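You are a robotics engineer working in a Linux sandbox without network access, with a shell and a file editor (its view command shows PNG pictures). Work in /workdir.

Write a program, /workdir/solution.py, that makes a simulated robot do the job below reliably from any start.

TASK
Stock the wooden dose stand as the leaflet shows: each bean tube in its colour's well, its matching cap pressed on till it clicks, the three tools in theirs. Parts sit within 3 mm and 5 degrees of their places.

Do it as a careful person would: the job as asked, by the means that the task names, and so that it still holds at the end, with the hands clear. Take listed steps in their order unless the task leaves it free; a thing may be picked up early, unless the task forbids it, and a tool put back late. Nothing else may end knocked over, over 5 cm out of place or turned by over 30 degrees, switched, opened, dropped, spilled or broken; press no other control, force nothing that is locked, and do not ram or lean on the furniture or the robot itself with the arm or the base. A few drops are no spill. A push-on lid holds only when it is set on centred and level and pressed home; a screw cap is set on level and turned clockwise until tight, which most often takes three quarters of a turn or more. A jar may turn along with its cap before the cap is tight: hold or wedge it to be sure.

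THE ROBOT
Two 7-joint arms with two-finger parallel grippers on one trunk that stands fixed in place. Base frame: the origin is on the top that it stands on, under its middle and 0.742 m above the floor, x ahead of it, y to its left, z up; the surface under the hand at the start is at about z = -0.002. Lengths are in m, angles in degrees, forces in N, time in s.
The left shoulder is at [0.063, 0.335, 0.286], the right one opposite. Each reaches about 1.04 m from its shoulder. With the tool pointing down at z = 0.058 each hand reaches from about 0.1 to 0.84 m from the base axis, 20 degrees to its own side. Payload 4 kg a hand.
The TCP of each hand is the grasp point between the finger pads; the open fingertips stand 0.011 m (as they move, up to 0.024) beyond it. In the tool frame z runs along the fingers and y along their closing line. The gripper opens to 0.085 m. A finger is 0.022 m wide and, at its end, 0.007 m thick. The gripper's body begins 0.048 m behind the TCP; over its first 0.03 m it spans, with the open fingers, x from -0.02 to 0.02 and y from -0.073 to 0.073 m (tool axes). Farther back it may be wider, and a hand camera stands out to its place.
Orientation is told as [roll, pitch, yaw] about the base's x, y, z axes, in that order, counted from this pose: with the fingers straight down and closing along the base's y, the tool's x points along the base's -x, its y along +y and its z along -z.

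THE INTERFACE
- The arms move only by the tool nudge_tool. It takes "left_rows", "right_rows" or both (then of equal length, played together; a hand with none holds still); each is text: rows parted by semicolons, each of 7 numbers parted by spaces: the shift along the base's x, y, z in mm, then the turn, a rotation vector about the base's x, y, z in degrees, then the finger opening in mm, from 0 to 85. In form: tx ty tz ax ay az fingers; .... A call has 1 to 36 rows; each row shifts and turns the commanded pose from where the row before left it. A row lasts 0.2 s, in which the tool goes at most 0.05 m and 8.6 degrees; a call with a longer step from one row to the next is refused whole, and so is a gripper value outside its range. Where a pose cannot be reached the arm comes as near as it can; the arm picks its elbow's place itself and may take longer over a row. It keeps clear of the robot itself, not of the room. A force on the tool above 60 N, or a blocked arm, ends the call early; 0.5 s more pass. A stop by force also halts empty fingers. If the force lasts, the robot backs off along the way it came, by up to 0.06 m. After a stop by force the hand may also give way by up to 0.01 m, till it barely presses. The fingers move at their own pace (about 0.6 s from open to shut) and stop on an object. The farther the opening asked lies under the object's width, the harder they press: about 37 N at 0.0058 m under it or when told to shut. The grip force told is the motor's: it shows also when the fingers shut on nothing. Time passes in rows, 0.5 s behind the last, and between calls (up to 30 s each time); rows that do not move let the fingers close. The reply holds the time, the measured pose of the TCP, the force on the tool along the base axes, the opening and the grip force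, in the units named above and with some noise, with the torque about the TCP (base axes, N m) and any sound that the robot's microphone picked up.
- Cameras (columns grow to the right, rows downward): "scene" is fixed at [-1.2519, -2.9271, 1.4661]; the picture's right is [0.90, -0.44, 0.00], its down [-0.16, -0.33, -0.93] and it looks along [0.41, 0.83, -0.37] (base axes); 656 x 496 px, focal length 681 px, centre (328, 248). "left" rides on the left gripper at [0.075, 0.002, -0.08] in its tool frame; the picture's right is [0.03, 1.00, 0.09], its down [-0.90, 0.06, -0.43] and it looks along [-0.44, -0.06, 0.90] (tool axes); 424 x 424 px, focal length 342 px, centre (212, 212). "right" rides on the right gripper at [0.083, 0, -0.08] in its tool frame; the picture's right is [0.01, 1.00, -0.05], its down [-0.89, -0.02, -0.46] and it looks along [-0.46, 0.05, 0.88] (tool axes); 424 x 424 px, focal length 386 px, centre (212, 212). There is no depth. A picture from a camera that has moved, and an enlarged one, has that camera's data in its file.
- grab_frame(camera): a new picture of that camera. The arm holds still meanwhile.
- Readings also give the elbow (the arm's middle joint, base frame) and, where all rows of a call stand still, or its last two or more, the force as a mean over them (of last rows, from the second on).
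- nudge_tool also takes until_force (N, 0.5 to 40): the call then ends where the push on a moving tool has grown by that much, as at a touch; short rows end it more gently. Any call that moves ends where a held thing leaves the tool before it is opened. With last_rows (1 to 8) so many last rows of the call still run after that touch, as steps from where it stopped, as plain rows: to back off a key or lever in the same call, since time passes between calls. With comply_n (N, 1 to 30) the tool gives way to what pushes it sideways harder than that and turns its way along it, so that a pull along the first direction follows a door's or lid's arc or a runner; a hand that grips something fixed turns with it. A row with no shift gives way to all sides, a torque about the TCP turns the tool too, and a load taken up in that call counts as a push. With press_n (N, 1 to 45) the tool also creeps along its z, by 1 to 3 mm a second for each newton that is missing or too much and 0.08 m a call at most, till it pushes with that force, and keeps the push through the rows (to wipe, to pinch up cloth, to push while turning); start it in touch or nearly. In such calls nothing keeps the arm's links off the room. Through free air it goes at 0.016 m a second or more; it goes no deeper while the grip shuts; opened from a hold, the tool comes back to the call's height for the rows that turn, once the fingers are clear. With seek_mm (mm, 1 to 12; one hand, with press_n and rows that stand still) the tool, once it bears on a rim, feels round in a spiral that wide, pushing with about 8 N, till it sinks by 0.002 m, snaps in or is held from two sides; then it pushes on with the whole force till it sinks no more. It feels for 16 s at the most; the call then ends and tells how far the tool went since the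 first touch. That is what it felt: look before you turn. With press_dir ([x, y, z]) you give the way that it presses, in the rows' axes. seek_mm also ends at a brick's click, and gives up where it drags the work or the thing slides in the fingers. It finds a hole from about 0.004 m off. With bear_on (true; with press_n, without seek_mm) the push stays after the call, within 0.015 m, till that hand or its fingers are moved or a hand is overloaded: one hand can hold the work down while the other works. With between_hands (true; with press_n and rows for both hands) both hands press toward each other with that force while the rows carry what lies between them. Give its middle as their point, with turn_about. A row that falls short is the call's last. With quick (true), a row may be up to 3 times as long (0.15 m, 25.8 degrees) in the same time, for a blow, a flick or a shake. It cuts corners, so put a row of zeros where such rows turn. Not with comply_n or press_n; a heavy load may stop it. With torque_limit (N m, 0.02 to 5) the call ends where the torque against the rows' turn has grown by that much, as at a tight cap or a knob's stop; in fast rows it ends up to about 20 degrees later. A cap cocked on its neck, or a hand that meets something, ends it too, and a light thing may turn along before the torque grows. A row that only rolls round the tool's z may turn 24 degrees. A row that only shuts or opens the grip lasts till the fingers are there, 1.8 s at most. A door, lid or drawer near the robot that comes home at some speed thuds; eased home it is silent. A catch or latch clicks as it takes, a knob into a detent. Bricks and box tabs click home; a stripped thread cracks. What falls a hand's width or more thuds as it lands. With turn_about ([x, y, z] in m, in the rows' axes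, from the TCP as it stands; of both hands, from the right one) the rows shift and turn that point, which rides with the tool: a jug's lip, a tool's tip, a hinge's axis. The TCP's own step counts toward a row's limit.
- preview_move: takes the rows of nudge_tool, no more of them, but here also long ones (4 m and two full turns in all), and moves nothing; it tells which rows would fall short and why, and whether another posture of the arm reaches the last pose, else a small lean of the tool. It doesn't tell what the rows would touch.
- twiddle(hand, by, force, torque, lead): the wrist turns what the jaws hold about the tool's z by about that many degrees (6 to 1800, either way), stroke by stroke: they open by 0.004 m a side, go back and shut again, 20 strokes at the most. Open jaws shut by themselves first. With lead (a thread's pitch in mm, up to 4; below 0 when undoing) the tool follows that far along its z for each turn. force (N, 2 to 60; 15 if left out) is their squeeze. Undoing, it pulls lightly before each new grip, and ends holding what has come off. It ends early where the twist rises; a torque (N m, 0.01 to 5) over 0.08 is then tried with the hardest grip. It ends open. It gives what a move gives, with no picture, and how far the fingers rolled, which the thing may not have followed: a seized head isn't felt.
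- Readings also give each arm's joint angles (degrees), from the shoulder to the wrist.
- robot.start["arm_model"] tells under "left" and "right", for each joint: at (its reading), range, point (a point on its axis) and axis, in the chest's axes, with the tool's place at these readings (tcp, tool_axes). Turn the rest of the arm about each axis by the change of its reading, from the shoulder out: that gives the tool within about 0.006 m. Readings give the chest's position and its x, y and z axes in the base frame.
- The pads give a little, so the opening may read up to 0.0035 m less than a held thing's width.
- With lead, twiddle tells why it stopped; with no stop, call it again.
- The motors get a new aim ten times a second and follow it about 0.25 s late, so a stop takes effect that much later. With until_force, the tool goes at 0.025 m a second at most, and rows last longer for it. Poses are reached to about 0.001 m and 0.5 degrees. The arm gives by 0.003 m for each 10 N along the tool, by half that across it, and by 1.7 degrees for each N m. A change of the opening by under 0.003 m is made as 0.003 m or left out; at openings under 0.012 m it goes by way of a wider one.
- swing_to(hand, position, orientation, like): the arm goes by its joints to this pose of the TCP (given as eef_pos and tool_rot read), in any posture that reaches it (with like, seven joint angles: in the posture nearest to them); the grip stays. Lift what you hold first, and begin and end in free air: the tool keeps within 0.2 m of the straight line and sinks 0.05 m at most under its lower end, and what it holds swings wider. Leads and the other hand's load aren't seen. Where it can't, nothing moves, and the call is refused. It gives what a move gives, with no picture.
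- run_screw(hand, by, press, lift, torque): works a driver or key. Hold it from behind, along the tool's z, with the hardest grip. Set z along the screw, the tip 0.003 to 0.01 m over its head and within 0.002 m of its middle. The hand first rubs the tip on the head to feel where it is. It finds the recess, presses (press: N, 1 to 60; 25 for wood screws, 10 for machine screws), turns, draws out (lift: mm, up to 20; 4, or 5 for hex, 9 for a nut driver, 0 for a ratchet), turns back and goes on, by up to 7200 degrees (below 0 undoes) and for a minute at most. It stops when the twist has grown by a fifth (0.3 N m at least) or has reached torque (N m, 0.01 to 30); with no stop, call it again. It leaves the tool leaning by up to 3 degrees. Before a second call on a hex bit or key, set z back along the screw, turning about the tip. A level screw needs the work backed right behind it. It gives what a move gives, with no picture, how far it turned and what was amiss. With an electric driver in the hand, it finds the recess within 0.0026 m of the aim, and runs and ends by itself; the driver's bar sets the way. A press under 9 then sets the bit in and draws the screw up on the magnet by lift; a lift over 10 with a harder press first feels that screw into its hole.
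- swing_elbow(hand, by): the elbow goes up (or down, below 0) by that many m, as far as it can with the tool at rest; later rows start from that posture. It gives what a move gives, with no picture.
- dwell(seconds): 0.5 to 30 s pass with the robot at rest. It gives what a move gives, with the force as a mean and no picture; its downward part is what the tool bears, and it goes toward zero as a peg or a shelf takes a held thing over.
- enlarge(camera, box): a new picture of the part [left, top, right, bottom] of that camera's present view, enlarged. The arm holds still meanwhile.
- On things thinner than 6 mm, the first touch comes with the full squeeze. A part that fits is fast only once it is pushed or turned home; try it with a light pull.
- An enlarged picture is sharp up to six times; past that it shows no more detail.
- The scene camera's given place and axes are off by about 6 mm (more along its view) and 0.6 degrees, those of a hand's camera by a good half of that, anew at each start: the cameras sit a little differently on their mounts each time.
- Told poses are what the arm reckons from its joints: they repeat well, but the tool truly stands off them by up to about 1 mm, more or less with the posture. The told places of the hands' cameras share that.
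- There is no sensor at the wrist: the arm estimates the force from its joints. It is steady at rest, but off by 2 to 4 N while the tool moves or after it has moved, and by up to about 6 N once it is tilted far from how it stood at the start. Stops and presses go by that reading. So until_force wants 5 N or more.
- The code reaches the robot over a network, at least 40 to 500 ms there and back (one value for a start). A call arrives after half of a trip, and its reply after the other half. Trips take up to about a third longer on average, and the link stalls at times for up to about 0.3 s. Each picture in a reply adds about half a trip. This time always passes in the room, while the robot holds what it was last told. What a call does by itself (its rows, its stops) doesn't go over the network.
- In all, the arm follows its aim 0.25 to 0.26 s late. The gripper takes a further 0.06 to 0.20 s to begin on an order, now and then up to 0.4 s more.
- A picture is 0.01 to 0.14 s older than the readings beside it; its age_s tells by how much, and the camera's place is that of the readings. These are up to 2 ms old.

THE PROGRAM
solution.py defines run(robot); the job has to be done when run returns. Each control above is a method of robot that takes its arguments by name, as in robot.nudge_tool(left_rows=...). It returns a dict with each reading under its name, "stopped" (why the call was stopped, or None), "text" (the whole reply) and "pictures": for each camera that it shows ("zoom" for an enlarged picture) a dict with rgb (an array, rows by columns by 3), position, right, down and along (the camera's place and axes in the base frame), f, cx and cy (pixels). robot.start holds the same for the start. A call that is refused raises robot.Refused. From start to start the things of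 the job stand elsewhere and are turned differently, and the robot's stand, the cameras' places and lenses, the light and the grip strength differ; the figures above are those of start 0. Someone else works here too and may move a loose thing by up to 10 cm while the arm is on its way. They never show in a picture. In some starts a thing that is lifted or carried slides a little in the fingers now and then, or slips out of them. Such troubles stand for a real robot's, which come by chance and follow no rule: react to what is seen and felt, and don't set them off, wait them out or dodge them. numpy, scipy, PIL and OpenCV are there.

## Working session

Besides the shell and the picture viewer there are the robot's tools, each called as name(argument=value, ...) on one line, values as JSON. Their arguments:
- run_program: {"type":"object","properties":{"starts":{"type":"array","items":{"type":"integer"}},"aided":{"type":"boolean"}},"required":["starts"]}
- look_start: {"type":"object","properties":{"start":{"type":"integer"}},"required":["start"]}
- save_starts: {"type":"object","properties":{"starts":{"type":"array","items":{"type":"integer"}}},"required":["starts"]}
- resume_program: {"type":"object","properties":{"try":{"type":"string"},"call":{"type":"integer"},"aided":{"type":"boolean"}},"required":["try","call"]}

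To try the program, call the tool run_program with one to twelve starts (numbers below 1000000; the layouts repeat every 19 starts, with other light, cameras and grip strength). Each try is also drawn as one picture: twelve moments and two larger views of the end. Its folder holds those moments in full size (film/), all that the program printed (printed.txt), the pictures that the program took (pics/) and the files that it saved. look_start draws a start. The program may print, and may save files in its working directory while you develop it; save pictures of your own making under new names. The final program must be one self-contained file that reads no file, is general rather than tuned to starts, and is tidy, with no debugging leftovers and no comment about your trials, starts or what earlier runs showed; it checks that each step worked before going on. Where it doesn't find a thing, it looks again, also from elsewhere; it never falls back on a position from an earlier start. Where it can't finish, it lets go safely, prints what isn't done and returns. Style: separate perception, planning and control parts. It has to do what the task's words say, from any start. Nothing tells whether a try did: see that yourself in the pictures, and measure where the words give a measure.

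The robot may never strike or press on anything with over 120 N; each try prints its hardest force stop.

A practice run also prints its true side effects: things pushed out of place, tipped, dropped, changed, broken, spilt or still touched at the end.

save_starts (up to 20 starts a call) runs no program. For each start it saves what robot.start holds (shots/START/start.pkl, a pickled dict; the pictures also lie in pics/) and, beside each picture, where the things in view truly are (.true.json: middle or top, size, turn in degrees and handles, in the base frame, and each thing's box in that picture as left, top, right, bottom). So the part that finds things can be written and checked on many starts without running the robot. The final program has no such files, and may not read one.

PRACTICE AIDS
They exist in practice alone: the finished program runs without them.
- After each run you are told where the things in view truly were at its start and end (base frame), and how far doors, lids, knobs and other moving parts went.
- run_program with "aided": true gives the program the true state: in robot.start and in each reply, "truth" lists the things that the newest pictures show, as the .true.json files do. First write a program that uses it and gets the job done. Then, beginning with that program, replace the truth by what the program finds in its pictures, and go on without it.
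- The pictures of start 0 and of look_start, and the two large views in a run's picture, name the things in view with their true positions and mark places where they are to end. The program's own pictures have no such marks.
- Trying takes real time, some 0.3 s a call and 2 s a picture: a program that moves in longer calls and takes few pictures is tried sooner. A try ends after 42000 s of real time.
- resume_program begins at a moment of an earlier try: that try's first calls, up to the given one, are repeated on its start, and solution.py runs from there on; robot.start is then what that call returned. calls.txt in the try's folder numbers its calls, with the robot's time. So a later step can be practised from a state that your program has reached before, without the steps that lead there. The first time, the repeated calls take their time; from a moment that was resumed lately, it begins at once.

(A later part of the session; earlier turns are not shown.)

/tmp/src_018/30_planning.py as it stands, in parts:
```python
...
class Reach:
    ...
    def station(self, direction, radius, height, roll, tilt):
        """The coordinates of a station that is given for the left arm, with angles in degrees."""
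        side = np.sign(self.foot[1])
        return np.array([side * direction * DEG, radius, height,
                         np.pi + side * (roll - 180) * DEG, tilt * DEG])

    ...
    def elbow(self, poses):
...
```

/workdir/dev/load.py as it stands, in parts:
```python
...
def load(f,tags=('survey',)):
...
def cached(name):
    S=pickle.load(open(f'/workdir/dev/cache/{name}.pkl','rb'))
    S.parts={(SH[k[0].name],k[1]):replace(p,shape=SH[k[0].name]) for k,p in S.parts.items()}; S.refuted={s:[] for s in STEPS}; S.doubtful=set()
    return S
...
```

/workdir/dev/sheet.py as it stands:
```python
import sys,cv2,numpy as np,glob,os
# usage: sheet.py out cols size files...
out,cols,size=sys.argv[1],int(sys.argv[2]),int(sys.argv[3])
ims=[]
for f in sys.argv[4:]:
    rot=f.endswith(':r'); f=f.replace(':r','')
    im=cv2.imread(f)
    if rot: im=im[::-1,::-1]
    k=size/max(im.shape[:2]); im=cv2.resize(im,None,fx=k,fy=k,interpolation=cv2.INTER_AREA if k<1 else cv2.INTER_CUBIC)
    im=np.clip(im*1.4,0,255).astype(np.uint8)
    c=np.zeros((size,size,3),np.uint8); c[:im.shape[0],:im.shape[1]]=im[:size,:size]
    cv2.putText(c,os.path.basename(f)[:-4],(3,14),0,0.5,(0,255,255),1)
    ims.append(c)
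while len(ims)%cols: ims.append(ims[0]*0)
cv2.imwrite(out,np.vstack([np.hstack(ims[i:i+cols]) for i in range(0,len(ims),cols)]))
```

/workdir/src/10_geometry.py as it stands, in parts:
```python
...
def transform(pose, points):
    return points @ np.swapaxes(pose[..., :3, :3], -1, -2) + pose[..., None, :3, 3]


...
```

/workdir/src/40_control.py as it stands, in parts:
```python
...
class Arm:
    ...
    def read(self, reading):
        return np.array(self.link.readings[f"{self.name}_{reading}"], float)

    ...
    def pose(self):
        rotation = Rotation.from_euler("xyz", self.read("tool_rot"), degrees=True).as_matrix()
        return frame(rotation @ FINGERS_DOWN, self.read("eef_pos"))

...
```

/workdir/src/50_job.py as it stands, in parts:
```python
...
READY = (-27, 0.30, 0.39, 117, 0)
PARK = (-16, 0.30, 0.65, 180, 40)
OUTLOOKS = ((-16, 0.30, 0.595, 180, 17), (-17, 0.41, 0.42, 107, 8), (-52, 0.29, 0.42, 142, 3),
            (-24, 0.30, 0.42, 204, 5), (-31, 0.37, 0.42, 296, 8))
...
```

```bash
cd /workdir && cat src/20_perception.py src/23_parts.py
```

```text
# ==================================================================================================
# Perception
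# ==================================================================================================

def sample(image, pixels):
    """The image's values at these pixels, interpolated; zero outside of it."""
    flat = pixels.reshape(-1, 2).astype(np.float32)
    padded = np.vstack([flat, np.zeros((1024 - len(flat) % 1024, 2), np.float32)])
    values = cv2.remap(image, padded.reshape(-1, 1024, 2), None, cv2.INTER_LINEAR)
    values = values.reshape((-1,) + image.shape[2:])[:len(flat)]
    return values.reshape(pixels.shape[:-1] + image.shape[2:])


def blur(image, sigma):
    return cv2.GaussianBlur(image, (0, 0), sigma)


def ramp(values, low, high):
    """Zero at low, one at high, and level beyond them."""
    return np.clip((values - low) / (high - low), 0, 1)


def camera_pose(picture):
    axes = np.column_stack([picture["right"], picture["down"], picture["along"]])
    return frame(Rotation.from_matrix(axes).as_matrix(), picture["position"])


class View:
    """A picture from a hand's camera, and where the camera was."""

    def __init__(self, picture, hand, mount, opening):
        self.hand = hand
        self.rgb = np.asarray(picture["rgb"], np.float32)
        self.focal = picture["f"]
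        self.centre = np.array([picture["cx"], picture["cy"]]) - 0.5
        self.told = self.pose = camera_pose(picture)
        self.edge_fields = {}
        self.open = np.zeros(self.rgb.shape[:2], np.float32)
        self.open[3:-3, 3:-3] = 1
        tool = self.told @ np.linalg.inv(mount)
        self.open *= 1 - self.silhouette(replace(block, pose=tool @ block.pose)
                                         for block in finger_blocks(opening))

    @property
    def eye(self):
        return self.pose[:3, 3]

    @cached_property
    def smooth(self):
        return blur(self.rgb, 0.8)

    @cached_property
    def shade(self):
        """The brightness of each pixel against that of the bright things around it."""
        grey = self.smooth.mean(axis=-1)
        size = 0.15 * self.focal / max(self.eye[2] - 0.05, 0.15)
        around = ndimage.percentile_filter(grey[6::12, 6::12], 80, size=int(size / 12))
        return grey / (cv2.resize(blur(around, 1), grey.shape[::-1]) + 1)

    @cached_property
    def gradients(self):
        tones = np.log(self.smooth + 25)
        return [cv2.Sobel(tones, -1, *order, scale=1 / 8) for order in ((1, 0), (0, 1))]

    def silhouette(self, solids):
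        image = np.zeros(self.rgb.shape[:2], np.float32)
        for solid in solids:
            corners = self.project(solid.points()).astype(np.int32)
            cv2.fillConvexPoly(image, cv2.convexHull(corners), 1)
        return image

    def project(self, points):
        local = (points - self.eye) @ self.pose[:3, :3]
        return self.centre + self.focal * local[..., :2] / np.maximum(local[..., 2:], 0.01)

    def pixel_size(self, point):
        return max((point - self.eye) @ self.pose[:3, 2], 0.01) / self.focal

    def shows(self, points):
        return sample(self.open, self.project(points)) > 0.99

    def colours(self, points):
        return sample(self.rgb, self.project(points))

    def edge_field(self, reach):
        """At each pixel the doubled direction of the edge within reach, as long as it is distinct."""
        if reach not in self.edge_fields:
            gx, gy = self.gradients
            xx, xy, yy = (blur(dot(a, b), reach) for a, b in ((gx, gx), (gx, gy), (gy, gy)))
            floor = 0.012 ** 2 + 3 * np.quantile(xx + yy, 0.3)
            self.edge_fields[reach] = np.dstack([yy - xx, -2 * xy]) / (xx + yy + floor)[..., None]
        return self.edge_fields[reach]

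    def edge_support(self, points, tangents, reach=1):
        """From -1 to 1: how well an edge runs along each tangent."""
        pixels = self.project(points)
        u, v = np.moveaxis(self.project(points + MM * tangents) - pixels, -1, 0)
        cosine, sine = np.moveaxis(sample(self.edge_field(reach), pixels), -1, 0)
        return (cosine * (u * u - v * v) + sine * 2 * u * v) / (u * u + v * v + 1e-9)

    def edge_offsets(self, points, tangents, window):
        """The direction across each expected edge, how far off it is seen, and how distinctly."""
        across = unit(np.cross(tangents, points - self.eye))
        pixel = self.pixel_size(points.mean(axis=0))
        steps = np.linspace(-1, 1, 41) * max(window, 2.5 * pixel)
        lines = points[:, None] + steps[:, None] * across[:, None]
        values = sum(self.colours(lines + slide * pixel * tangents[:, None])
                     for slide in (-2, -1, 0, 1, 2)) / 5
        sigma = max(1.0, 0.8 * pixel / (steps[1] - steps[0]))
        slopes = ndimage.gaussian_filter1d(values, sigma, 1, order=1, mode="nearest")
        slope = norm(slopes / (values.mean(axis=1, keepdims=True) + 25))
        contrast = slope * max(sigma, 1.4 * pixel / (steps[1] - steps[0])) * 2.5
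        peaks = slope == ndimage.maximum_filter1d(slope, 3, 1)
        peaks[:, [0, 1, -2, -1]] = False
        merit = peaks * contrast / (contrast + 0.25) * np.exp(-(steps / steps[-1]) ** 2)
        best, rows = merit.argmax(axis=1), np.arange(len(points))
        distinct = ramp(contrast[rows, best], 0.03, 0.3) * peaks[rows, best]
        return across, steps[best], distinct * self.shows(lines[rows, best])


EDGE_TRUST = {"beans": 0.3, "glass": 0.7, "crease": 0.25}
VIEW_ANGLES = np.linspace(2, 178, 45) * DEG


def filled(shape, points, materials, skin=0.0):
    """Whether each point, in the part's frame, lies inside one of these materials."""
    heights, radii = points[..., 2], norm(points[..., :2])

    def inside(chosen, inset):
        return np.any([within(heights, bottom + inset / 9, top - inset / 9) & (material in chosen)
                       & (radii < np.interp(heights, (bottom, top), ends) - inset)
                       for material, (bottom, top, *ends) in zip(shape.materials, shape.profile)], 0)

    return inside(materials, skin) & ~inside(["hollow"], -skin)


def spread_evenly(weights, count):
    """The indices of so many items, drawn at equal steps of their summed weight."""
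    summed = np.cumsum(weights)
    return np.searchsorted(summed, (np.arange(count) + 0.5) / count * summed[-1])


def outline(shape, eye, count):
    """Points and tangents of the edges that an eye in the xz plane of the part's frame sees."""
    points, tangents, trust = [], [], []
    for material, (bottom, top, lower, upper) in zip(shape.materials, shape.profile):
        for height, radius in ((bottom, lower), (top, upper)):
            around = heading(np.arange(0, 2 * np.pi, MM / radius))
            points.extend(height * UP + radius * around)
            tangents.extend(np.cross(UP, around))
            crease = shape is FUNNEL and 0 < height < shape.height
            trust += [EDGE_TRUST.get("crease" if crease else material, 1.0)] * len(around)
        slope = (upper - lower) / (top - bottom)
        cosine = (lower + slope * (eye[2] - bottom)) / eye[0]
        for side in (-1, 1) if abs(cosine) < 1 and material != "hollow" else ():
            out = heading(side * np.arccos(cosine))
            line = np.linspace(bottom * UP + lower * out, top * UP + upper * out,
                               int((top - bottom) / MM))
            points.extend(line)
            tangents.extend([unit(UP + slope * out)] * len(line))
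        trust += [EDGE_TRUST.get(material, 1.0)] * (len(points) - len(trust))
    points, tangents = np.array(points), np.array(tangents)
    toward = unit(eye - points)
    sight = points + np.r_[0.5:45:0.9, 45:100:8][:, None, None] * MM * toward
    seen = ~filled(shape, sight, shape.cues, MM / 4).any(axis=0)
    chosen = spread_evenly(seen * norm(np.cross(tangents, toward)) * trust, count)
    return points[chosen], tangents[chosen]


def patches(shape, eye, count):
    """For each telling material: points on it that the eye sees, and how much of it shows."""
    middle = shape.height / 2 * UP
    along, side = unit(middle - eye), np.array([0.0, 1.0, 0.0])
    plane = middle + lattice(np.arange(-60, 61, 2), np.arange(-26, 27, 2)) * MM @ [
        np.cross(along, side), side]
    rays = plane + np.arange(-60, 61, 2)[:, None, None] * MM * unit(plane - eye)
    spots, shares = [], []
    for cue in shape.cues:
        opaque = shape.cues if cue == "beans" else shape.materials
        struck = rays[filled(shape, rays, opaque).argmax(axis=0), np.arange(len(plane))]
        inset = ndimage.distance_transform_edt(filled(shape, struck, [cue]).reshape(61, 27)).ravel()
        spots.append(struck[spread_evenly(np.minimum(inset, 2) ** 2, count)])
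        shares.append(ramp(inset.sum(), 0, 80))
    return spots, shares


@lru_cache(maxsize=None)
def templates(shape, near):
    """The outline and the patches for each of the view angles."""
    eyes = shape.height / 2 * UP + (0.17 if near else 0.5) * turned(0, VIEW_ANGLES)[:, :, 2]
    rows = [(*outline(shape, eye, 48), *patches(shape, eye, 10)) for eye in eyes]
    return [np.array(column) for column in zip(*rows)]


def facing(part, eye):
    """The part's frame, turned about its axis so that x points toward the eye."""
    side = unit(np.cross(part.axis, eye - part.foot))
    return frame(np.stack([np.cross(side, part.axis), side, part.axis], axis=-1), part.foot)


def hue_and_saturation(rgb):
    red, green, blue = np.moveaxis(rgb, -1, 0)
    return (np.arctan2(np.sqrt(3) * (green - blue), 2 * red - green - blue),
            (largest(rgb) + largest(-rgb)) / (largest(rgb) + 12))


class Palette:
    """The colours of the wells' rings in this light."""

    def __init__(self, views, stand):
        rings = np.nanmedian(overlay(views, stand.rings), axis=1)
        self.balance = rings[WHITE].mean() / rings[WHITE]
        self.hues, _ = hue_and_saturation(rings[:WHITE] * self.balance)
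        # The table and the beans are brownish, so warm hues have to be stronger to count.
        self.palest = np.where(np.cos(self.hues - 25 * DEG) > 0.5, 0.27, 0.125)

    def confirms(self, stand, views, solids):
        """Whether the views show the edges and the colours of the rings where they should be."""
        edges, colours = [0.0] * 5, [1.0] * 3
        for view in views:
            edges.extend(view.edge_support(*stand_outline(stand, view, solids)))
            for well, ring in enumerate(stand.rings):
                seen = view.shows(ring) & in_sight(ring, view.eye, solids)
                colours.extend(self.likeness(view, view.project(ring), "plastic", well)[seen])
        return np.mean(edges) > 0.48 and np.mean(colours) > 0.5

    def busy(self, view):
        """One where a picture shows anything but the bare table: edges, colour or darkness."""
        _, saturation = hue_and_saturation(view.smooth * self.balance)
        slope = np.hypot(*norm(np.array(view.gradients)))
        marked = ((slope > 0.06) | (saturation > 0.33) | (view.shade < 0.4)).astype(np.float32)
        return cv2.erode(cv2.dilate(marked, np.ones((15, 15))), np.ones((13, 13)))

    def likeness(self, view, pixels, material, well):
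        """From 0 to 1: how much each pixel looks like this material of the part for a well."""
        hue, saturation = hue_and_saturation(sample(view.smooth, pixels) * self.balance)
        shade, plain = sample(view.shade, pixels), ramp(saturation, 0.45, 0.28)
        if material == "metal":
            return plain
        if material == "black":
            return plain * ramp(shade, 0.75, 0.45)
        if material == "beans":
            return ramp(saturation, 0.6, 0.4) * ramp(shade, 0.92, 0.62)
        if material == "wood":
            return (ramp(np.abs(hue - 33 * DEG), 30 * DEG, 15 * DEG) * ramp(saturation, 0.1, 0.22)
                    * ramp(saturation, 0.65, 0.5) * ramp(shade, 0.18, 0.3))
        if well == WHITE:
            return plain * (ramp(shade, 0.28, 0.48) if material == "label" else ramp(shade, 0.42, 0.62))
        off = np.abs(wrap(hue[..., None] - self.hues))
        lead = np.delete(off, well, axis=-1).min(axis=-1) - off[..., well]
        return (ramp(lead, -6 * DEG, 6 * DEG) * ramp(off[..., well], 35 * DEG, 20 * DEG)
                * ramp(saturation / self.palest[well], 1, 1.75))


def evidence(view, guesses, palette, solids):
    """For a stack of guesses: the support of the edges and of each cue, and the weight of each."""
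    toward = view.eye - guesses.middle
    near = np.median(norm(toward)) < 0.28
    index = np.abs(angle_between(guesses.axis, toward)[:, None] - VIEW_ANGLES).argmin(axis=1)
    edges, tangents, spots, shares = (column[index] for column in templates(guesses.shape, near))
    poses = facing(guesses, view.eye)
    points = [transform(poses, local * guesses.scale) for local in (edges, *spots.swapaxes(0, 1))]
    reach, steps = (1, 24) if len(index) == 1 else (1 + near, 1)
    values = [view.edge_support(points[0], tangents @ poses[:, :3, :3].swapaxes(1, 2), reach)]
    values += [palette.likeness(view, view.project(spot), cue, guesses.well)
               for spot, cue in zip(points[1:], guesses.shape.cues)]
    if guesses.shape is CAP and guesses.well != WHITE:
        around = view.project(1.5 * points[0][:, ::4] - 0.5 * guesses.middle[:, None])
        spill = palette.likeness(view, around, "plastic", guesses.well).mean(axis=1, keepdims=True)
        values[1] *= ramp(spill, 0.9, 0.55)
    weights = [view.shows(group) & in_sight(group, view.eye, solids, steps) for group in points]
    shares = np.column_stack([np.ones(len(index)), shares]).T
    return (shares * [(value * weight).mean(axis=1) for value, weight in zip(values, weights)],
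            shares * [weight.mean(axis=1) for weight in weights])


def score_guesses(views, guesses, palette, solids, screens=()):
    """How well the views bear out each of a stack of guesses; about 1 for a clear part. It may
    be sunk into the solids and hidden behind the screens."""
    levels = np.array([[CUE_LEVELS[cue]] for cue in guesses.shape.cues])
    support, weight = totals = np.zeros((2, 1 + len(levels), len(guesses.foot)))
    for view in views:
        hopeful = support[0] > 0.3 * (weight[0] - 1.4)
        shown = np.flatnonzero(hopeful & view.shows(guesses.middle))
        for first in range(0, len(shown), 2000):
            batch = shown[first:first + 2000]
            batch = batch[in_sight(guesses[batch].middle, view.eye, screens, 8)]
            if len(batch):
                totals[:, :, batch] += evidence(view, guesses[batch], palette, solids)
    edges = support[0] / (np.maximum(weight[0], 0.55 * min(len(views), 3)) + 0.1)
    cues = (support[1:] / levels + 0.04) / (weight[1:] + 0.05)
    agreement = np.interp(cues, (0.25, 0.9, 2), (0, 0.97, 1.15)).prod(axis=0)
    return edges * agreement / guesses.shape.clear_score


def hinted(views, part, palette, points):
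    """The points near which most views show the part's first cue, the likeliest first."""
    total, count = np.zeros((2, len(points)))
    for view in views:
        pixels = np.moveaxis(np.mgrid[:view.rgb.shape[0]:2, :view.rgb.shape[1]:2][::-1], 0, -1)
        cue = palette.likeness(view, pixels, part.shape.cues[0], part.well)
        size = 1 + 2 * int(part.radius / 2 * view.focal / max(view.eye[2] - 0.04, 0.1))
        hint = blur(ndimage.maximum_filter(cue, size), size / 4) * palette.busy(view)[::2, ::2]
        shown = np.flatnonzero(total > 0.5 * count - 1.3)
        shown = shown[view.shows(points[shown])]
        total[shown] += sample(hint, view.project(points[shown]) / 2)
        count[shown] += 1
    share = total / (count + 0.2)
    return points[np.argsort(-share)[:np.sum(share > 0.4)]]


def leaders(guesses, scores, count):
    """The best of a stack of guesses, without those that lie close to a better one."""
    order, chosen = np.argsort(-scores), []
    while len(order) and len(chosen) < count and scores[order[0]] > 0.5 * scores.max():
        chosen.append(order[0])
        order = order[guesses[order].distance_to(guesses[order[0]]) > 6 * MM]
    return guesses[np.array(chosen, int)]


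def scattered(guesses, spread, count):
    """So many copies of each guess, shifted and turned at random along and about the base's axes."""
    guesses = guesses[np.repeat(np.arange(len(guesses.foot)), count)]
    noise = np.random.default_rng(0).normal(0, spread, (len(guesses.foot), 6))
    axes = unit(guesses.axis + np.cross(noise[:, 3:], guesses.axis))
    turned_guesses = replace(guesses, axis=axes)
    return replace(turned_guesses, foot=guesses.foot + guesses.middle - turned_guesses.middle + noise[:, :3])


def skin(guesses):
    """Points all over each of a stack of guesses."""
    shape = guesses.shape
    points = [height * UP + shape.radius_at(height) * circle(UP, 8)
              for height in np.linspace(0, shape.height, 5 if shape.is_slender else 2)]
    poses = facing(guesses, guesses.foot + UP + (MM, 0, 0))
    return transform(poses, np.vstack([*points, shape.height * UP]) * guesses.scale)


def right_way_round(cap, views):
    """The cap, turned over if the face that was taken for its top is hollow: darker than its rim."""
    rings = np.multiply.outer(CAP_BORE + np.array([-2, 1.2]) * MM, cap.scale * circle(cap.axis, 36))
    votes = 0.0
    for view in views:
        side = dot(unit(view.eye - cap.middle), cap.axis)
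        inner, rim = np.log(largest(view.colours(rings + (cap.top if side > 0 else cap.foot))) + 10)
        votes += side * (abs(side) > 0.3) * (min(np.quantile(rim - inner, 0.75), 0.3) - 0.14)
    return replace(cap, foot=cap.top, axis=-cap.axis) if votes > 0 else cap


def lying_slope(shape):
    """How far the axis rises from foot to top when a part lies on its side."""
    return max(np.arctan2(shape.profile[:, 3] - shape.profile[0, 2], shape.profile[:, 1]).max(), 0)


def part_edges(part, view, window, solids):
    """Measures a part's outline in one view."""
    pose = facing(part, view.eye)
    points, tangents = outline(part.shape, (view.eye - part.foot) @ pose[:3, :3] / part.scale, 240)
    points, tangents = transform(pose, points * part.scale), tangents @ pose[:3, :3].T
    across, offsets, weights = view.edge_offsets(points, tangents, window)
    return points, across, offsets, weights * in_sight(points, view.eye, solids)


def fit_part(part, views, spread, solids):
    """Shifts and turns a part, about as far as the spread along and about the base's axes allows,
    till its outline lies on the edges in the views."""
    taken = np.zeros(6)
    for window in np.geomspace(4 * MM, MM, 5):
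        pivot, rows = part.grip, [np.zeros((0, 8))]
        for view in views:
            points, across, offsets, weights = part_edges(part, view, window, solids)
            rows.append(np.column_stack([across, np.cross(points - pivot, across), offsets, weights]))
        rows = np.vstack(rows)
        step = robust_step(rows[:, :6], rows[:, 6], rows[:, 7], window / 3, spread, taken)
        taken += step
        turn = Rotation.from_rotvec(step[3:]).as_matrix()
        part = part.moved(frame(turn, pivot - turn @ pivot + step[:3]))
    return part


def follow_load(part, view, stand, yaw, felt):
    """A held part after it may have slid between the pads, judged by the edges that run round it
    and are not those of the stand behind it. Its height may have been felt."""
    pose, axes = facing(part, view.eye), turned(yaw)
    points, tangents = outline(part.shape, (view.eye - part.foot) @ pose[:3, :3] / part.scale, 200)
    rims = tangents[:, 2] == 0
    weights = 1.0 + (points[rims, 2] == 0)
    points = (transform(pose, points[rims] * part.scale) - part.grip) @ axes
    tangents = tangents[rims] @ pose[:3, :3].T
    if part.shape.is_slender:
        weights *= (tangents @ axes[:, 1]) ** 2
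    free = np.ones_like(view.open)
    for well in view.project(well_outline(stand)[0]).reshape(len(WELLS), -1, 2):
        cv2.polylines(free, [np.round(well).astype(np.int32)], True, 0.3, 7)
    span = np.arange(-7.5, 7.6, 0.75) * MM
    shifts = lattice(span, [0.0], [0.0] if felt else span)
    best = (-np.inf, part)
    for angle in np.arange(-9, 9.1, 0.75) * DEG:
        turn = turned(0, angle)
        places = part.grip + (points @ turn.T + shifts[:, None]) @ axes.T
        support = view.edge_support(places, tangents) * sample(free, view.project(places))
        slip = np.hypot(norm(shifts) / 0.025, angle / (30 * DEG))
        scores = support @ weights / weights.sum() - slip ** 2 - np.minimum(slip, 0.08)
        if scores.max() > best[0]:
            turn = axes @ turn @ axes.T
            motion = frame(turn, part.grip - turn @ part.grip + axes @ shifts[scores.argmax()])
            best = (scores.max(), part.moved(motion))
    return best[1]
```

```bash
cd /workdir && cat dev/load.py dev/plan2.py dev/elbow_t.py dev/ed.py dev/two.sh dev/show.py dev/ep.py dev/sm.py
```

```text
import glob,pickle,sys,time,os,warnings
from scipy.optimize import linear_sum_assignment
for _f in sorted(glob.glob('/workdir/src/*.py')): exec(compile(open(_f).read(),_f,'exec'))
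np.set_printoptions(suppress=True,linewidth=200)
NAMES={TUBE:'bean tube',CAP:'tube cap',MISTER:'bean mister',BRUSH:'grinder brush',FUNNEL:'dosing funnel'}
SETS=sorted(glob.glob('/workdir/runs/009_*/survey.pkl')+glob.glob('/workdir/runs/01[34]_*/survey.pkl'))
def load(f,tags=('survey',)):
    d=pickle.load(open(f,'rb')); st=d['start']
    d['mounts']={h:np.linalg.inv(frame(Rotation.from_euler('xyz',st[h+'_tool_rot'],degrees=True).as_matrix()@FINGERS_DOWN,st[h+'_eef_pos']))@camera_pose(st['pictures'][h]) for h in HANDS}
    d['err']={h:frame() for h in HANDS}
    g=lambda n:min([t for t in d['truth'] if t['name']==n],key=lambda t:t['centre'][2]); tt=[g(n) for n in NAMES.values()]
    c=f[:-4]+'.cal'
    if not os.path.exists(c):
        views=[view_of(d,v) for v in d['views'] if v.get('tag','survey')=='survey']
        floor=np.mean([[t['foot_top_z'][0],t['centre'][2]-t['size'][2]/2,t['foot_top_z'][1]-t['size'][2]] for t in (tt[0],tt[1],tt[4])])
        s=find_stand(views); s.pose[2,3]=d['stand'][0][2,3] if 'stand' in d else floor+0.0412*tt[0]['size'][2]/0.1005
        s,err=calibrate(views,s); pickle.dump((s.pose,s.scale,err),open(c,'wb'))
    p,sc,d['err']=pickle.load(open(c,'rb')); d['stand']=Stand(p,sc)
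    return d,[view_of(d,v) for v in d['views'] if v.get('tag','survey') in tags]
def view_of(d,v,fine=False):
    w=View(join_quarters(v['pics'][0],v['pics'][1:]) if fine else v['pics'][0],v['hand'],d['mounts'][v['hand']],min(v.get('width',0.085),0.085)); w.pose=w.told@d['err'][v['hand']]; w.rec=v
    return w
def mosaic(views,z,step=0.002):
    xs=np.arange(0.9,-0.1,-step); ys=np.arange(0.7,-0.65,-step)
    return np.nan_to_num(overlay(views,lattice(xs,ys,[z]).reshape(len(xs),len(ys),3)))
def mpx(p,step=0.002): return np.stack([(0.7-p[...,1])/step,(0.9-p[...,0])/step],-1)
def dots(im,uv,col=(0,255,0),r=0):
    for u,v in np.round(uv).reshape(-1,2).astype(int): cv2.circle(im,(int(u),int(v)),r,col,-1)
    return im
def save(ims,cols,f='/workdir/dev/s.png',gain=1.4):
    ims=[np.clip(i*float(gain),0,255).astype(np.uint8) for i in ims]
    ims=[np.dstack([i]*3) if i.ndim==2 else i for i in ims]
    H=max(i.shape[0] for i in ims); W=max(i.shape[1] for i in ims)
    ims=[np.pad(i,((0,H-i.shape[0]),(0,W-i.shape[1]),(0,0))) for i in ims]
    while len(ims)%cols: ims.append(ims[0]*0)
    if os.path.exists(f): os.remove(f)
    cv2.imwrite(f,np.vstack([np.hstack(ims[i:i+cols]) for i in range(0,len(ims),cols)])[...,::-1])
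LITE=sorted(glob.glob('/workdir/dev/data/*.pkl'))
def lite(f,tags=('survey','park')):
    d=pickle.load(open(f if '/' in f else f'/workdir/dev/data/{f}.pkl','rb')); d['stand']=Stand(*d['stand'])
    return d,[view_of(d,v) for v in d['views'] if v.get('tag','survey') in tags]
SH={s.name:s for s in NAMES}
def tpart(d,t):
    sh=[s for s in NAMES if NAMES[s]==t['name']][0]
    return Part(sh,d['stand'].scale,np.r_[t['centre'][:2],(t['foot_top_z'][0]+t['centre'][2]-t['size'][2]/2+t['foot_top_z'][1]-t['size'][2])/3],UP)
def target(d,v):
    sh=SH[v.rec['tag'].split()[0][:-1]]; c=[t for t in v.rec['truth'] if t['name']==NAMES[sh]]
    if not c: return None,None
    t=min(c,key=lambda t:norm(np.array(t['centre'][:2])-v.rec['pose'][:2,3])); return tpart(d,t),t
def crop(v,p,size=500,half=None,draw=True,others=()):
    c=v.project(p.middle); h=half or 0.6*np.ptp(v.project(part_hull(p).centres),axis=0).max(); k=size/2/h
    M=np.array([[k,0,size/2-k*c[0]],[0,k,size/2-k*c[1]]]); im=cv2.warpAffine(v.rgb,M,(size,size),flags=cv2.INTER_CUBIC)
    im*=150/np.percentile(im,90)
    for q,col in zip(([p] if draw else [])+list(others),((0,255,0),(255,0,0),(0,0,255))):
        P=facing(q,v.eye); pts,_=outline(q.shape,(v.eye-q.foot)@P[:3,:3]/q.scale,160); dots(im,v.project(transform(P,pts*q.scale))*k+M[:,2],col,1 if size>300 else 0)
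    return im
def true_parts(d,V,pal,T=None):
    parts={}
    for sh in NAMES:
        P=[tpart(d,t) for t in (T or d['truth']) if t['name']==NAMES[sh]]
        P=[p for i,p in enumerate(P) if all(norm(p.foot-q.foot)>0.005 for q in P[:i])]
        if sh in (TUBE,CAP):
            G=Part(sh,P[0].scale,np.array([p.foot for p in P]),np.tile(UP,(len(P),1))); C=[]
            for w in range(7):
                s,n=np.sum([evidence(v,G,[pal.likeness(v,m,w) for m in sh.cues],G.foot[:,2]) for v in V],0); C.append(-(s/(n+1e-6))[-1]*(0.3 if w==6 else 1))
            for w,i in zip(*linear_sum_assignment(np.array(C))): P[i].well=w; parts[sh,w]=P[i]
        elif P: w={MISTER:7,BRUSH:8,FUNNEL:9}[sh]; P[0].well=w; parts[sh,w]=P[0]
    return parts
def scene_of(d,V):
    R=[Reach(d['start']['arm_model'][h],np.array(d['start']['chest position'])) for h in HANDS]
    S=Scene([v for v in V if v.eye[2]>0.4],d['stand'],[*MAST,*R[0].column,*R[1].column]); S.holder=find_holder([v for v in V if v.eye[2]>0.4],S.stand); S.R=R
    return S
TP=pickle.load(open('/workdir/dev/true.pkl','rb'))
def fill(S,f):
    S.parts={(SH[k[0]],k[1]):Part(SH[k[0]],S.stand.scale,p,UP,k[1]) for k,p in TP[f if '/' in f else f'/workdir/dev/data/{f}.pkl'].items()}
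import traceback
def _hook(t,e,tb): print(' < '.join(f'{os.path.basename(x.filename)}:{x.lineno}' for x in traceback.extract_tb(tb)[::-1][:6]),repr(e)[:300])
sys.excepthook=_hook
def cached(name):
    S=pickle.load(open(f'/workdir/dev/cache/{name}.pkl','rb'))
    S.parts={(SH[k[0].name],k[1]):replace(p,shape=SH[k[0].name]) for k,p in S.parts.items()}; S.refuted={s:[] for s in STEPS}; S.doubtful=set()
    return S
def planner_of(S,i,*but):
    return Planner(S.R[i],[*S.obstacles(*but),*S.R[1-i].body(S.R[1-i].pose(S.R[1-i].station(-16,.30,.65,180,40)))],S.floor)
def unplain(o):
    if isinstance(o,tuple) and o and isinstance(o[0],str) and o[0][:1]=='@':
        if o[0]=='@shape': return SH[o[1]]
        if o[0]=='@cloud': return Cloud(o[1].astype(float),o[2])
        x=object.__new__(globals()[o[1]]); vars(x).update(unplain(o[2])); return x
    if isinstance(o,dict): return {unplain(k):unplain(v) for k,v in o.items()}
    if isinstance(o,(list,tuple,set)): return type(o)(unplain(v) for v in o)
    return o
def recs(name):
    f=open(name if '/' in name else glob.glob(f'/workdir/runs/{name}/rec.pkl')[0],'rb'); st=pickle.load(f); R=[]
    while 1:
        try: R.append(pickle.load(f)); R[-1]['st']=st
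        except Exception: return R
def rview(r):
    v=View({**r['pic'],'rgb':cv2.imdecode(r['pic']['rgb'],1)},r['hand'],r['mount'],r['width']); v.pose=v.told@r['err']; v.rec=r; return v
def rscene(r):
    S=unplain(r['scene']); S.R=[Reach(r['st']['arm_model'][h],np.array(r['st']['chest position'])) for h in HANDS]; S.posts=[*MAST,*S.R[0].column,*S.R[1].column]
    S.doubtful=set()
    if isinstance(S.refuted,list): S.refuted={s:[p for p in S.refuted if p.step==s] for s in STEPS}
    return S
def rtrue(r,p):
    c=[t for t in r['truth'] if t['name']==NAMES[p.shape]]
    return min(c,key=lambda t:norm(np.array(t['centre'])-p.middle)) if c else None
class Recs:
    """Indexed access to a rec.pkl"""
    def __init__(s,name):
        p=glob.glob(f"/workdir/runs/{name.replace('_','*start')}/rec.pkl")[0]; s.f=open(p,'rb'); s.st=pickle.load(s.f)
        if not os.path.exists(p+'.idx'):
            I=[]
            while 1:
                o=s.f.tell()
                try: r=pickle.load(s.f)
                except Exception: break
                I.append((o,r['tag'],r['step']))
            pickle.dump(I,open(p+'.idx','wb'))
        s.I=pickle.load(open(p+'.idx','rb'))
    def __len__(s): return len(s.I)
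    def __getitem__(s,n):
        if isinstance(n,slice): return [s[i] for i in range(*n.indices(len(s)))]
        s.f.seek(s.I[n][0]); r=pickle.load(s.f); r['st']=s.st; return r
exec(open('/workdir/dev/load.py').read())
PARK=(-16,.30,.65,180,40)
for f in LITE[int(sys.argv[1])::2]:
    c=f.replace('/data/','/cache/'); d,V=lite(f)
    if os.path.exists(c):
        S=pickle.load(open(c,'rb'))
        S.parts={(SH[k[0].name],k[1]):replace(p,shape=SH[k[0].name]) for k,p in S.parts.items()}
    else: S=scene_of(d,V); S.survey(V); pickle.dump(S,open(c,'wb'))
    print(f[-10:],flush=True); at=[r.station(*PARK) for r in S.R]; T=time.time()
    P=lambda i,*but:Planner(S.R[i],[*S.obstacles(*but),*S.R[1-i].body(S.R[1-i].pose(S.R[1-i].station(*PARK)))],S.floor)
    act=0
    for step in STEPS:
        part=S.parts[step]; seat=S.stand.seat(*step); t0=time.time()
        opts=sorted([(g.merit+0.25*(i==act),i,g) for i in (0,1) for g in P(i,step).picks(part,seat)],key=lambda o:-o[0]); t1=time.time()
        if not opts: print('  NO PICK',step[0].name,step[1],part.foot); S.parts[step]=seat; continue
        m,i,g=opts[0]; R=S.R[i]
        if i!=act: at[i]=R.station(*PARK)
        sw=i!=act; act=i; r1=P(i).route(at[i],R.coordinates(g.above),hand_hull(round(g.opening,3))); load=pinched(part,g.pose)
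        ss=P(i,step,(TUBE,step[1])).settings(load,seat); r2=None
        if ss: r2=P(i,step).route(R.coordinates(g.above),R.coordinates(ss[0].above),hand_hull(round(2*part.radius,3))+part_hull(load)); at[i]=R.coordinates(shifted(ss[0].pose,0.06*UP))
        if g.merit<0.7 or not ss or ss[0].merit<0.7 or r1 is None or r2 is None or time.time()-t0>6:
            print('  ',step[0].name,step[1],part.foot[:2].round(2),'LR'[i],'m %.2f'%g.merit,np.round(np.array(yaw_and_tilt(g.pose))/DEG),'set %.2f'%(ss[0].merit if ss else -9),r1 and len(r1),r2 and len(r2),'%.1f+%.1fs'%(t1-t0,time.time()-t1))
        S.parts[step]=seat
    print('  total %.0f'%(time.time()-T))
exec(open('/workdir/dev/load.py').read())
L,M,chest=pickle.load(open(glob.glob('/workdir/runs/021*/elbow.pkl')[0],'rb')); m=M['right']; chest=np.array(chest); R=Reach(m,chest)
def fk(q):
    T=np.eye(4); P=[];A=[]
    for p,a,at,x in zip(m['point'],m['axis'],m['at'],q):
        p=np.array(p)+chest; P.append(T[:3,:3]@p+T[:3,3]); A.append(T[:3,:3]@a); r=Rotation.from_rotvec(np.array(a)*(x-at*DEG)).as_matrix(); T=T@frame(r,p-r@p)
    return T@frame(np.array(m['tool_axes']).T,np.array(m['tcp'])+chest),np.array(P),np.array(A)
def sim(q,poses,w=np.ones(7)):
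    for G in poses:
        for _ in range(3):
            T,P,A=fk(q); J=np.vstack([np.cross(A,T[:3,3]-P).T,A.T]); e=np.r_[G[:3,3]-T[:3,3],rotation_between(T,G)]
            q=q+w*(np.linalg.pinv(J*w)@e)
    return q
def side(e,pose): return (e-R.elbow(pose))@heading(bearing(R.wrist(pose)-R.foot)+np.pi/2)/MM
if __name__=='__main__':
  for a,b in list(zip(L,L[1:]))[:75]:
    if b[0]=='start': continue
    s=f'{b[0]} {side(a[2],a[3]):5.0f}->{side(b[2],b[3]):5.0f}'
    if b[0]=='leg':
        q=sim(a[1]*DEG,b[4]); dc=R.coordinates(b[3],R.coordinates(a[3])[3])-R.coordinates(a[3]); s+=f' pinv {side(fk(q)[1][3],b[3]):5.0f} dc {(dc/[DEG,MM,MM,DEG,DEG]).round()}'
    print(s,b[1].round()[:4],'%.1fs'%(b[5]-a[5]))
import glob
def sub(a,b,f=None):
    fs=[x for x in ([f] if f else sorted(glob.glob('/workdir/src/*.py'))) if a in open(x).read()]
    assert len(fs)==1 and open(fs[0]).read().count(a)==1,('no unique match',a[:80],fs)
    s=open(fs[0]).read(); open(fs[0],'w').write(s.replace(a,b))
def between(a,b,new,f=None):
    """replace from start marker a (inclusive) to marker b (exclusive)"""
    fs=[x for x in ([f] if f else sorted(glob.glob('/workdir/src/*.py'))) if a in open(x).read()]
    assert len(fs)==1 and open(fs[0]).read().count(a)==1,('no unique match',a[:80],fs)
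    s=open(fs[0]).read(); i=s.index(a); j=s.index(b,i+len(a)) if b else len(s)
    open(fs[0],'w').write(s[:i]+new+s[j:])
(timeout 560 python3 $1 0 $2 > /tmp/o1 2>&1 & timeout 560 python3 $1 1 $2 > /tmp/o2 2>&1; wait; cat /tmp/o1 /tmp/o2)
exec(open('/workdir/dev/load.py').read())
# show.py cols size run:n ...   green = believed before the look, red = truth (same axis)
ims=[]; C={}
for a in sys.argv[3:]:
    f,n=a.split(':'); full=n.endswith('f'); r=C.setdefault(f,None) or Recs(f); C[f]=r; r=r[int(n.strip('f'))]; v=rview(r); S=rscene(r); st=unplain(r['step'])
    p=unplain(r['load']).moved(r['pose']) if r['load'] else S.parts.get(st) or replace(S.stand.seat(*st),foot=S.last_places[st])
    t=rtrue(r,p); q=[replace(p,foot=p.foot+t['centre']-p.middle)] if t and norm(t['centre']-p.middle)>0.002 else []
    im=cv2.resize(v.rgb,(int(sys.argv[2]),)*2) if full else crop(v,p,int(sys.argv[2]),half=0.75*np.ptp(v.project(part_hull(p).centres),axis=0).max(),others=q)
    cv2.putText(im,a,(4,16),0,0.55,(255,255,0),1); ims.append(im)
save(ims,int(sys.argv[1]),gain=1.3)
import sys,re,glob
# ep.py run step [occurrence] [from] [count]: compact log of one step
f=glob.glob(f'/workdir/runs/{sys.argv[1].replace("_","*start")}/log.txt')[0]
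B=[b for b in re.split(r'\n(?=complete |finish )',open(f).read()) if b.split()[1]==sys.argv[2]]
a=[int(x) for x in sys.argv[3:]]+[0,0,40][len(sys.argv)-3:]
L=[re.sub(r' t=\S+','',re.sub(r'\s+',' ',l)).replace('[ ','[').replace(' ]',']').replace('true-seen','e').replace('approach -> ','>').replace('foot-seat','fs').replace(' '+sys.argv[2],'').strip()[:150] for l in B[a[0]].split('\n') if not re.search(r'drift|insert -> False|went since|lineup',l)]
print(len(L),' / '.join(L[a[1]:a[1]+a[2]]))
import sys,re,glob
# usage: sm.py run_glob [max lines per step] [step filter]
N=int(sys.argv[2]) if len(sys.argv)>2 else 0
for f in sorted(glob.glob(f'/workdir/runs/{sys.argv[1]}/log.txt')):
    s=open(f).read(); B=re.split(r'\n(?=complete |finish )',s); print('##',f.split('/')[-2],' | '.join(s.strip().split('\n')[-2:]))
    out=[]
    for b in B:
        name=b.split()[1] if b.startswith('complete') else b.split()[0]
        flags=[f'{k}{b.count(k) if b.count(k)>1 else ""}' for k in ('SLID','SEEK','slipped','DEVDROP','search','make_room','lay_over','tour','blocked','Traceback','not click','not seen','not where','met some','not close','no way','stand v','refused','reach','above 60') if k in b and not (k=='tour' and name=='explore' and b.count(k)==1)]
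        if flags: out.append(name+':'+','.join(flags))
        if N and (len(sys.argv)>3 and name in sys.argv[3:] or len(sys.argv)<=3 and ('search' in b or 'Traceback' in b)):
            L=[re.sub(r' t=\S+','',re.sub(r'\s+',' ',l)).replace('[ ','[').replace(' ]',']').replace('true-seen','e').strip()[:150] for l in b.split('\n') if not re.search(r'drift|-> *$|insert -> False|went since',l)]
            L=[l for i,l in enumerate(L) if i==0 or l!=L[i-1]]
            print(' / '.join(L[:N]))
    print('  '+'  '.join(out))
```

```bash
cd /workdir && ls shots | head -30; ls shots/12 shots/12/pics; cat > /tmp/w.py <<'E'
exec(open('/workdir/dev/load.py').read())
ims=[]
for f in sorted(glob.glob('/workdir/dev/cache/*.pkl')):
    n=os.path.basename(f)[:-4]; S=cached(n); R=S.R[0]; C=np.linalg.inv(S.corner)
    e=lambda st:(transform(C,R.elbow(R.pose(R.station(*st)))[None])[0]).round(3)
    print(n,'shoulder',transform(C,R.shoulder[None])[0].round(3),'park',e(PARK),'ready',e(READY)[:2],[e(o)[:2].tolist() for o in OUTLOOKS[1:3]])
E
python3 /tmp/w.py
```

```text
0
1
10
11
12
13
14
15
16
17
18
19
190000
2
20
23
3
38
39
4
42
5
57
6
7
8
9
shots/12:
pics
start.pkl

shots/12/pics:
000_left.json
000_left.png
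000_left.true.json
000_right.json
000_right.png
000_right.true.json
000_scene.json
000_scene.png
000_scene.true.json
009_0 shoulder [-0.645 -0.08   0.287] park [-0.602 -0.091  0.706] ready [-0.658 -0.073] [[-0.552, -0.107], [-0.66, -0.061]]
009_11 shoulder [-0.677 -0.167  0.293] park [-0.633 -0.174  0.712] ready [-0.69  -0.162] [[-0.581, -0.184], [-0.693, -0.151]]
009_12 shoulder [-0.624 -0.06   0.294] park [-0.581 -0.068  0.712] ready [-0.637 -0.055] [[-0.529, -0.079], [-0.64, -0.043]]
009_14 shoulder [-0.719 -0.098  0.288] park [-0.676 -0.107  0.707] ready [-0.732 -0.093] [[-0.624, -0.12], [-0.735, -0.081]]
009_16 shoulder [-0.661 -0.094  0.29 ] park [-0.617 -0.101  0.709] ready [-0.674 -0.088] [[-0.566, -0.112], [-0.677, -0.077]]
009_4 shoulder [-0.646 -0.151  0.287] park [-0.603 -0.162  0.705] ready [-0.659 -0.145] [[-0.553, -0.178], [-0.661, -0.133]]
009_5 shoulder [-0.656 -0.15   0.288] park [-0.613 -0.16   0.706] ready [-0.669 -0.144] [[-0.562, -0.174], [-0.672, -0.132]]
009_6 shoulder [-0.652 -0.156  0.289] park [-0.611 -0.172  0.708] ready [-0.664 -0.148] [[-0.563, -0.194], [-0.664, -0.136]]
013_0 shoulder [-0.644 -0.076  0.287] park [-0.602 -0.088  0.706] ready [-0.657 -0.07 ] [[-0.551, -0.104], [-0.659, -0.058]]
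014_20 shoulder [-0.674 -0.126  0.29 ] park [-0.632 -0.138  0.709] ready [-0.687 -0.12 ] [[-0.581, -0.154], [-0.688, -0.107]]
014_21 shoulder [-0.608 -0.065  0.292] park [-0.566 -0.079  0.711] ready [-0.62  -0.058] [[-0.516, -0.097], [-0.621, -0.046]]
014_28 shoulder [-0.606 -0.097  0.294] park [-0.564 -0.111  0.712] ready [-0.618 -0.09 ] [[-0.514, -0.129], [-0.619, -0.078]]
014_32 shoulder [-0.643 -0.094  0.289] park [-0.6   -0.105  0.707] ready [-0.656 -0.088] [[-0.549, -0.12], [-0.658, -0.076]]
014_33 shoulder [-0.715 -0.079  0.288] park [-0.673 -0.089  0.707] ready [-0.729 -0.073] [[-0.621, -0.103], [-0.731, -0.061]]
014_34 shoulder [-0.579 -0.087  0.286] park [-0.537 -0.099  0.705] ready [-0.592 -0.08 ] [[-0.487, -0.116], [-0.593, -0.068]]
```

```bash
cd /workdir && python3 dev/sheet.py dev/s.png 3 520 shots/12/pics/000_scene.png shots/2/pics/000_scene.png shots/15/pics/000_scene.png shots/14/pics/000_scene.png shots/4/pics/000_scene.png shots/9/pics/000_scene.png
```

```text
(no output)
```

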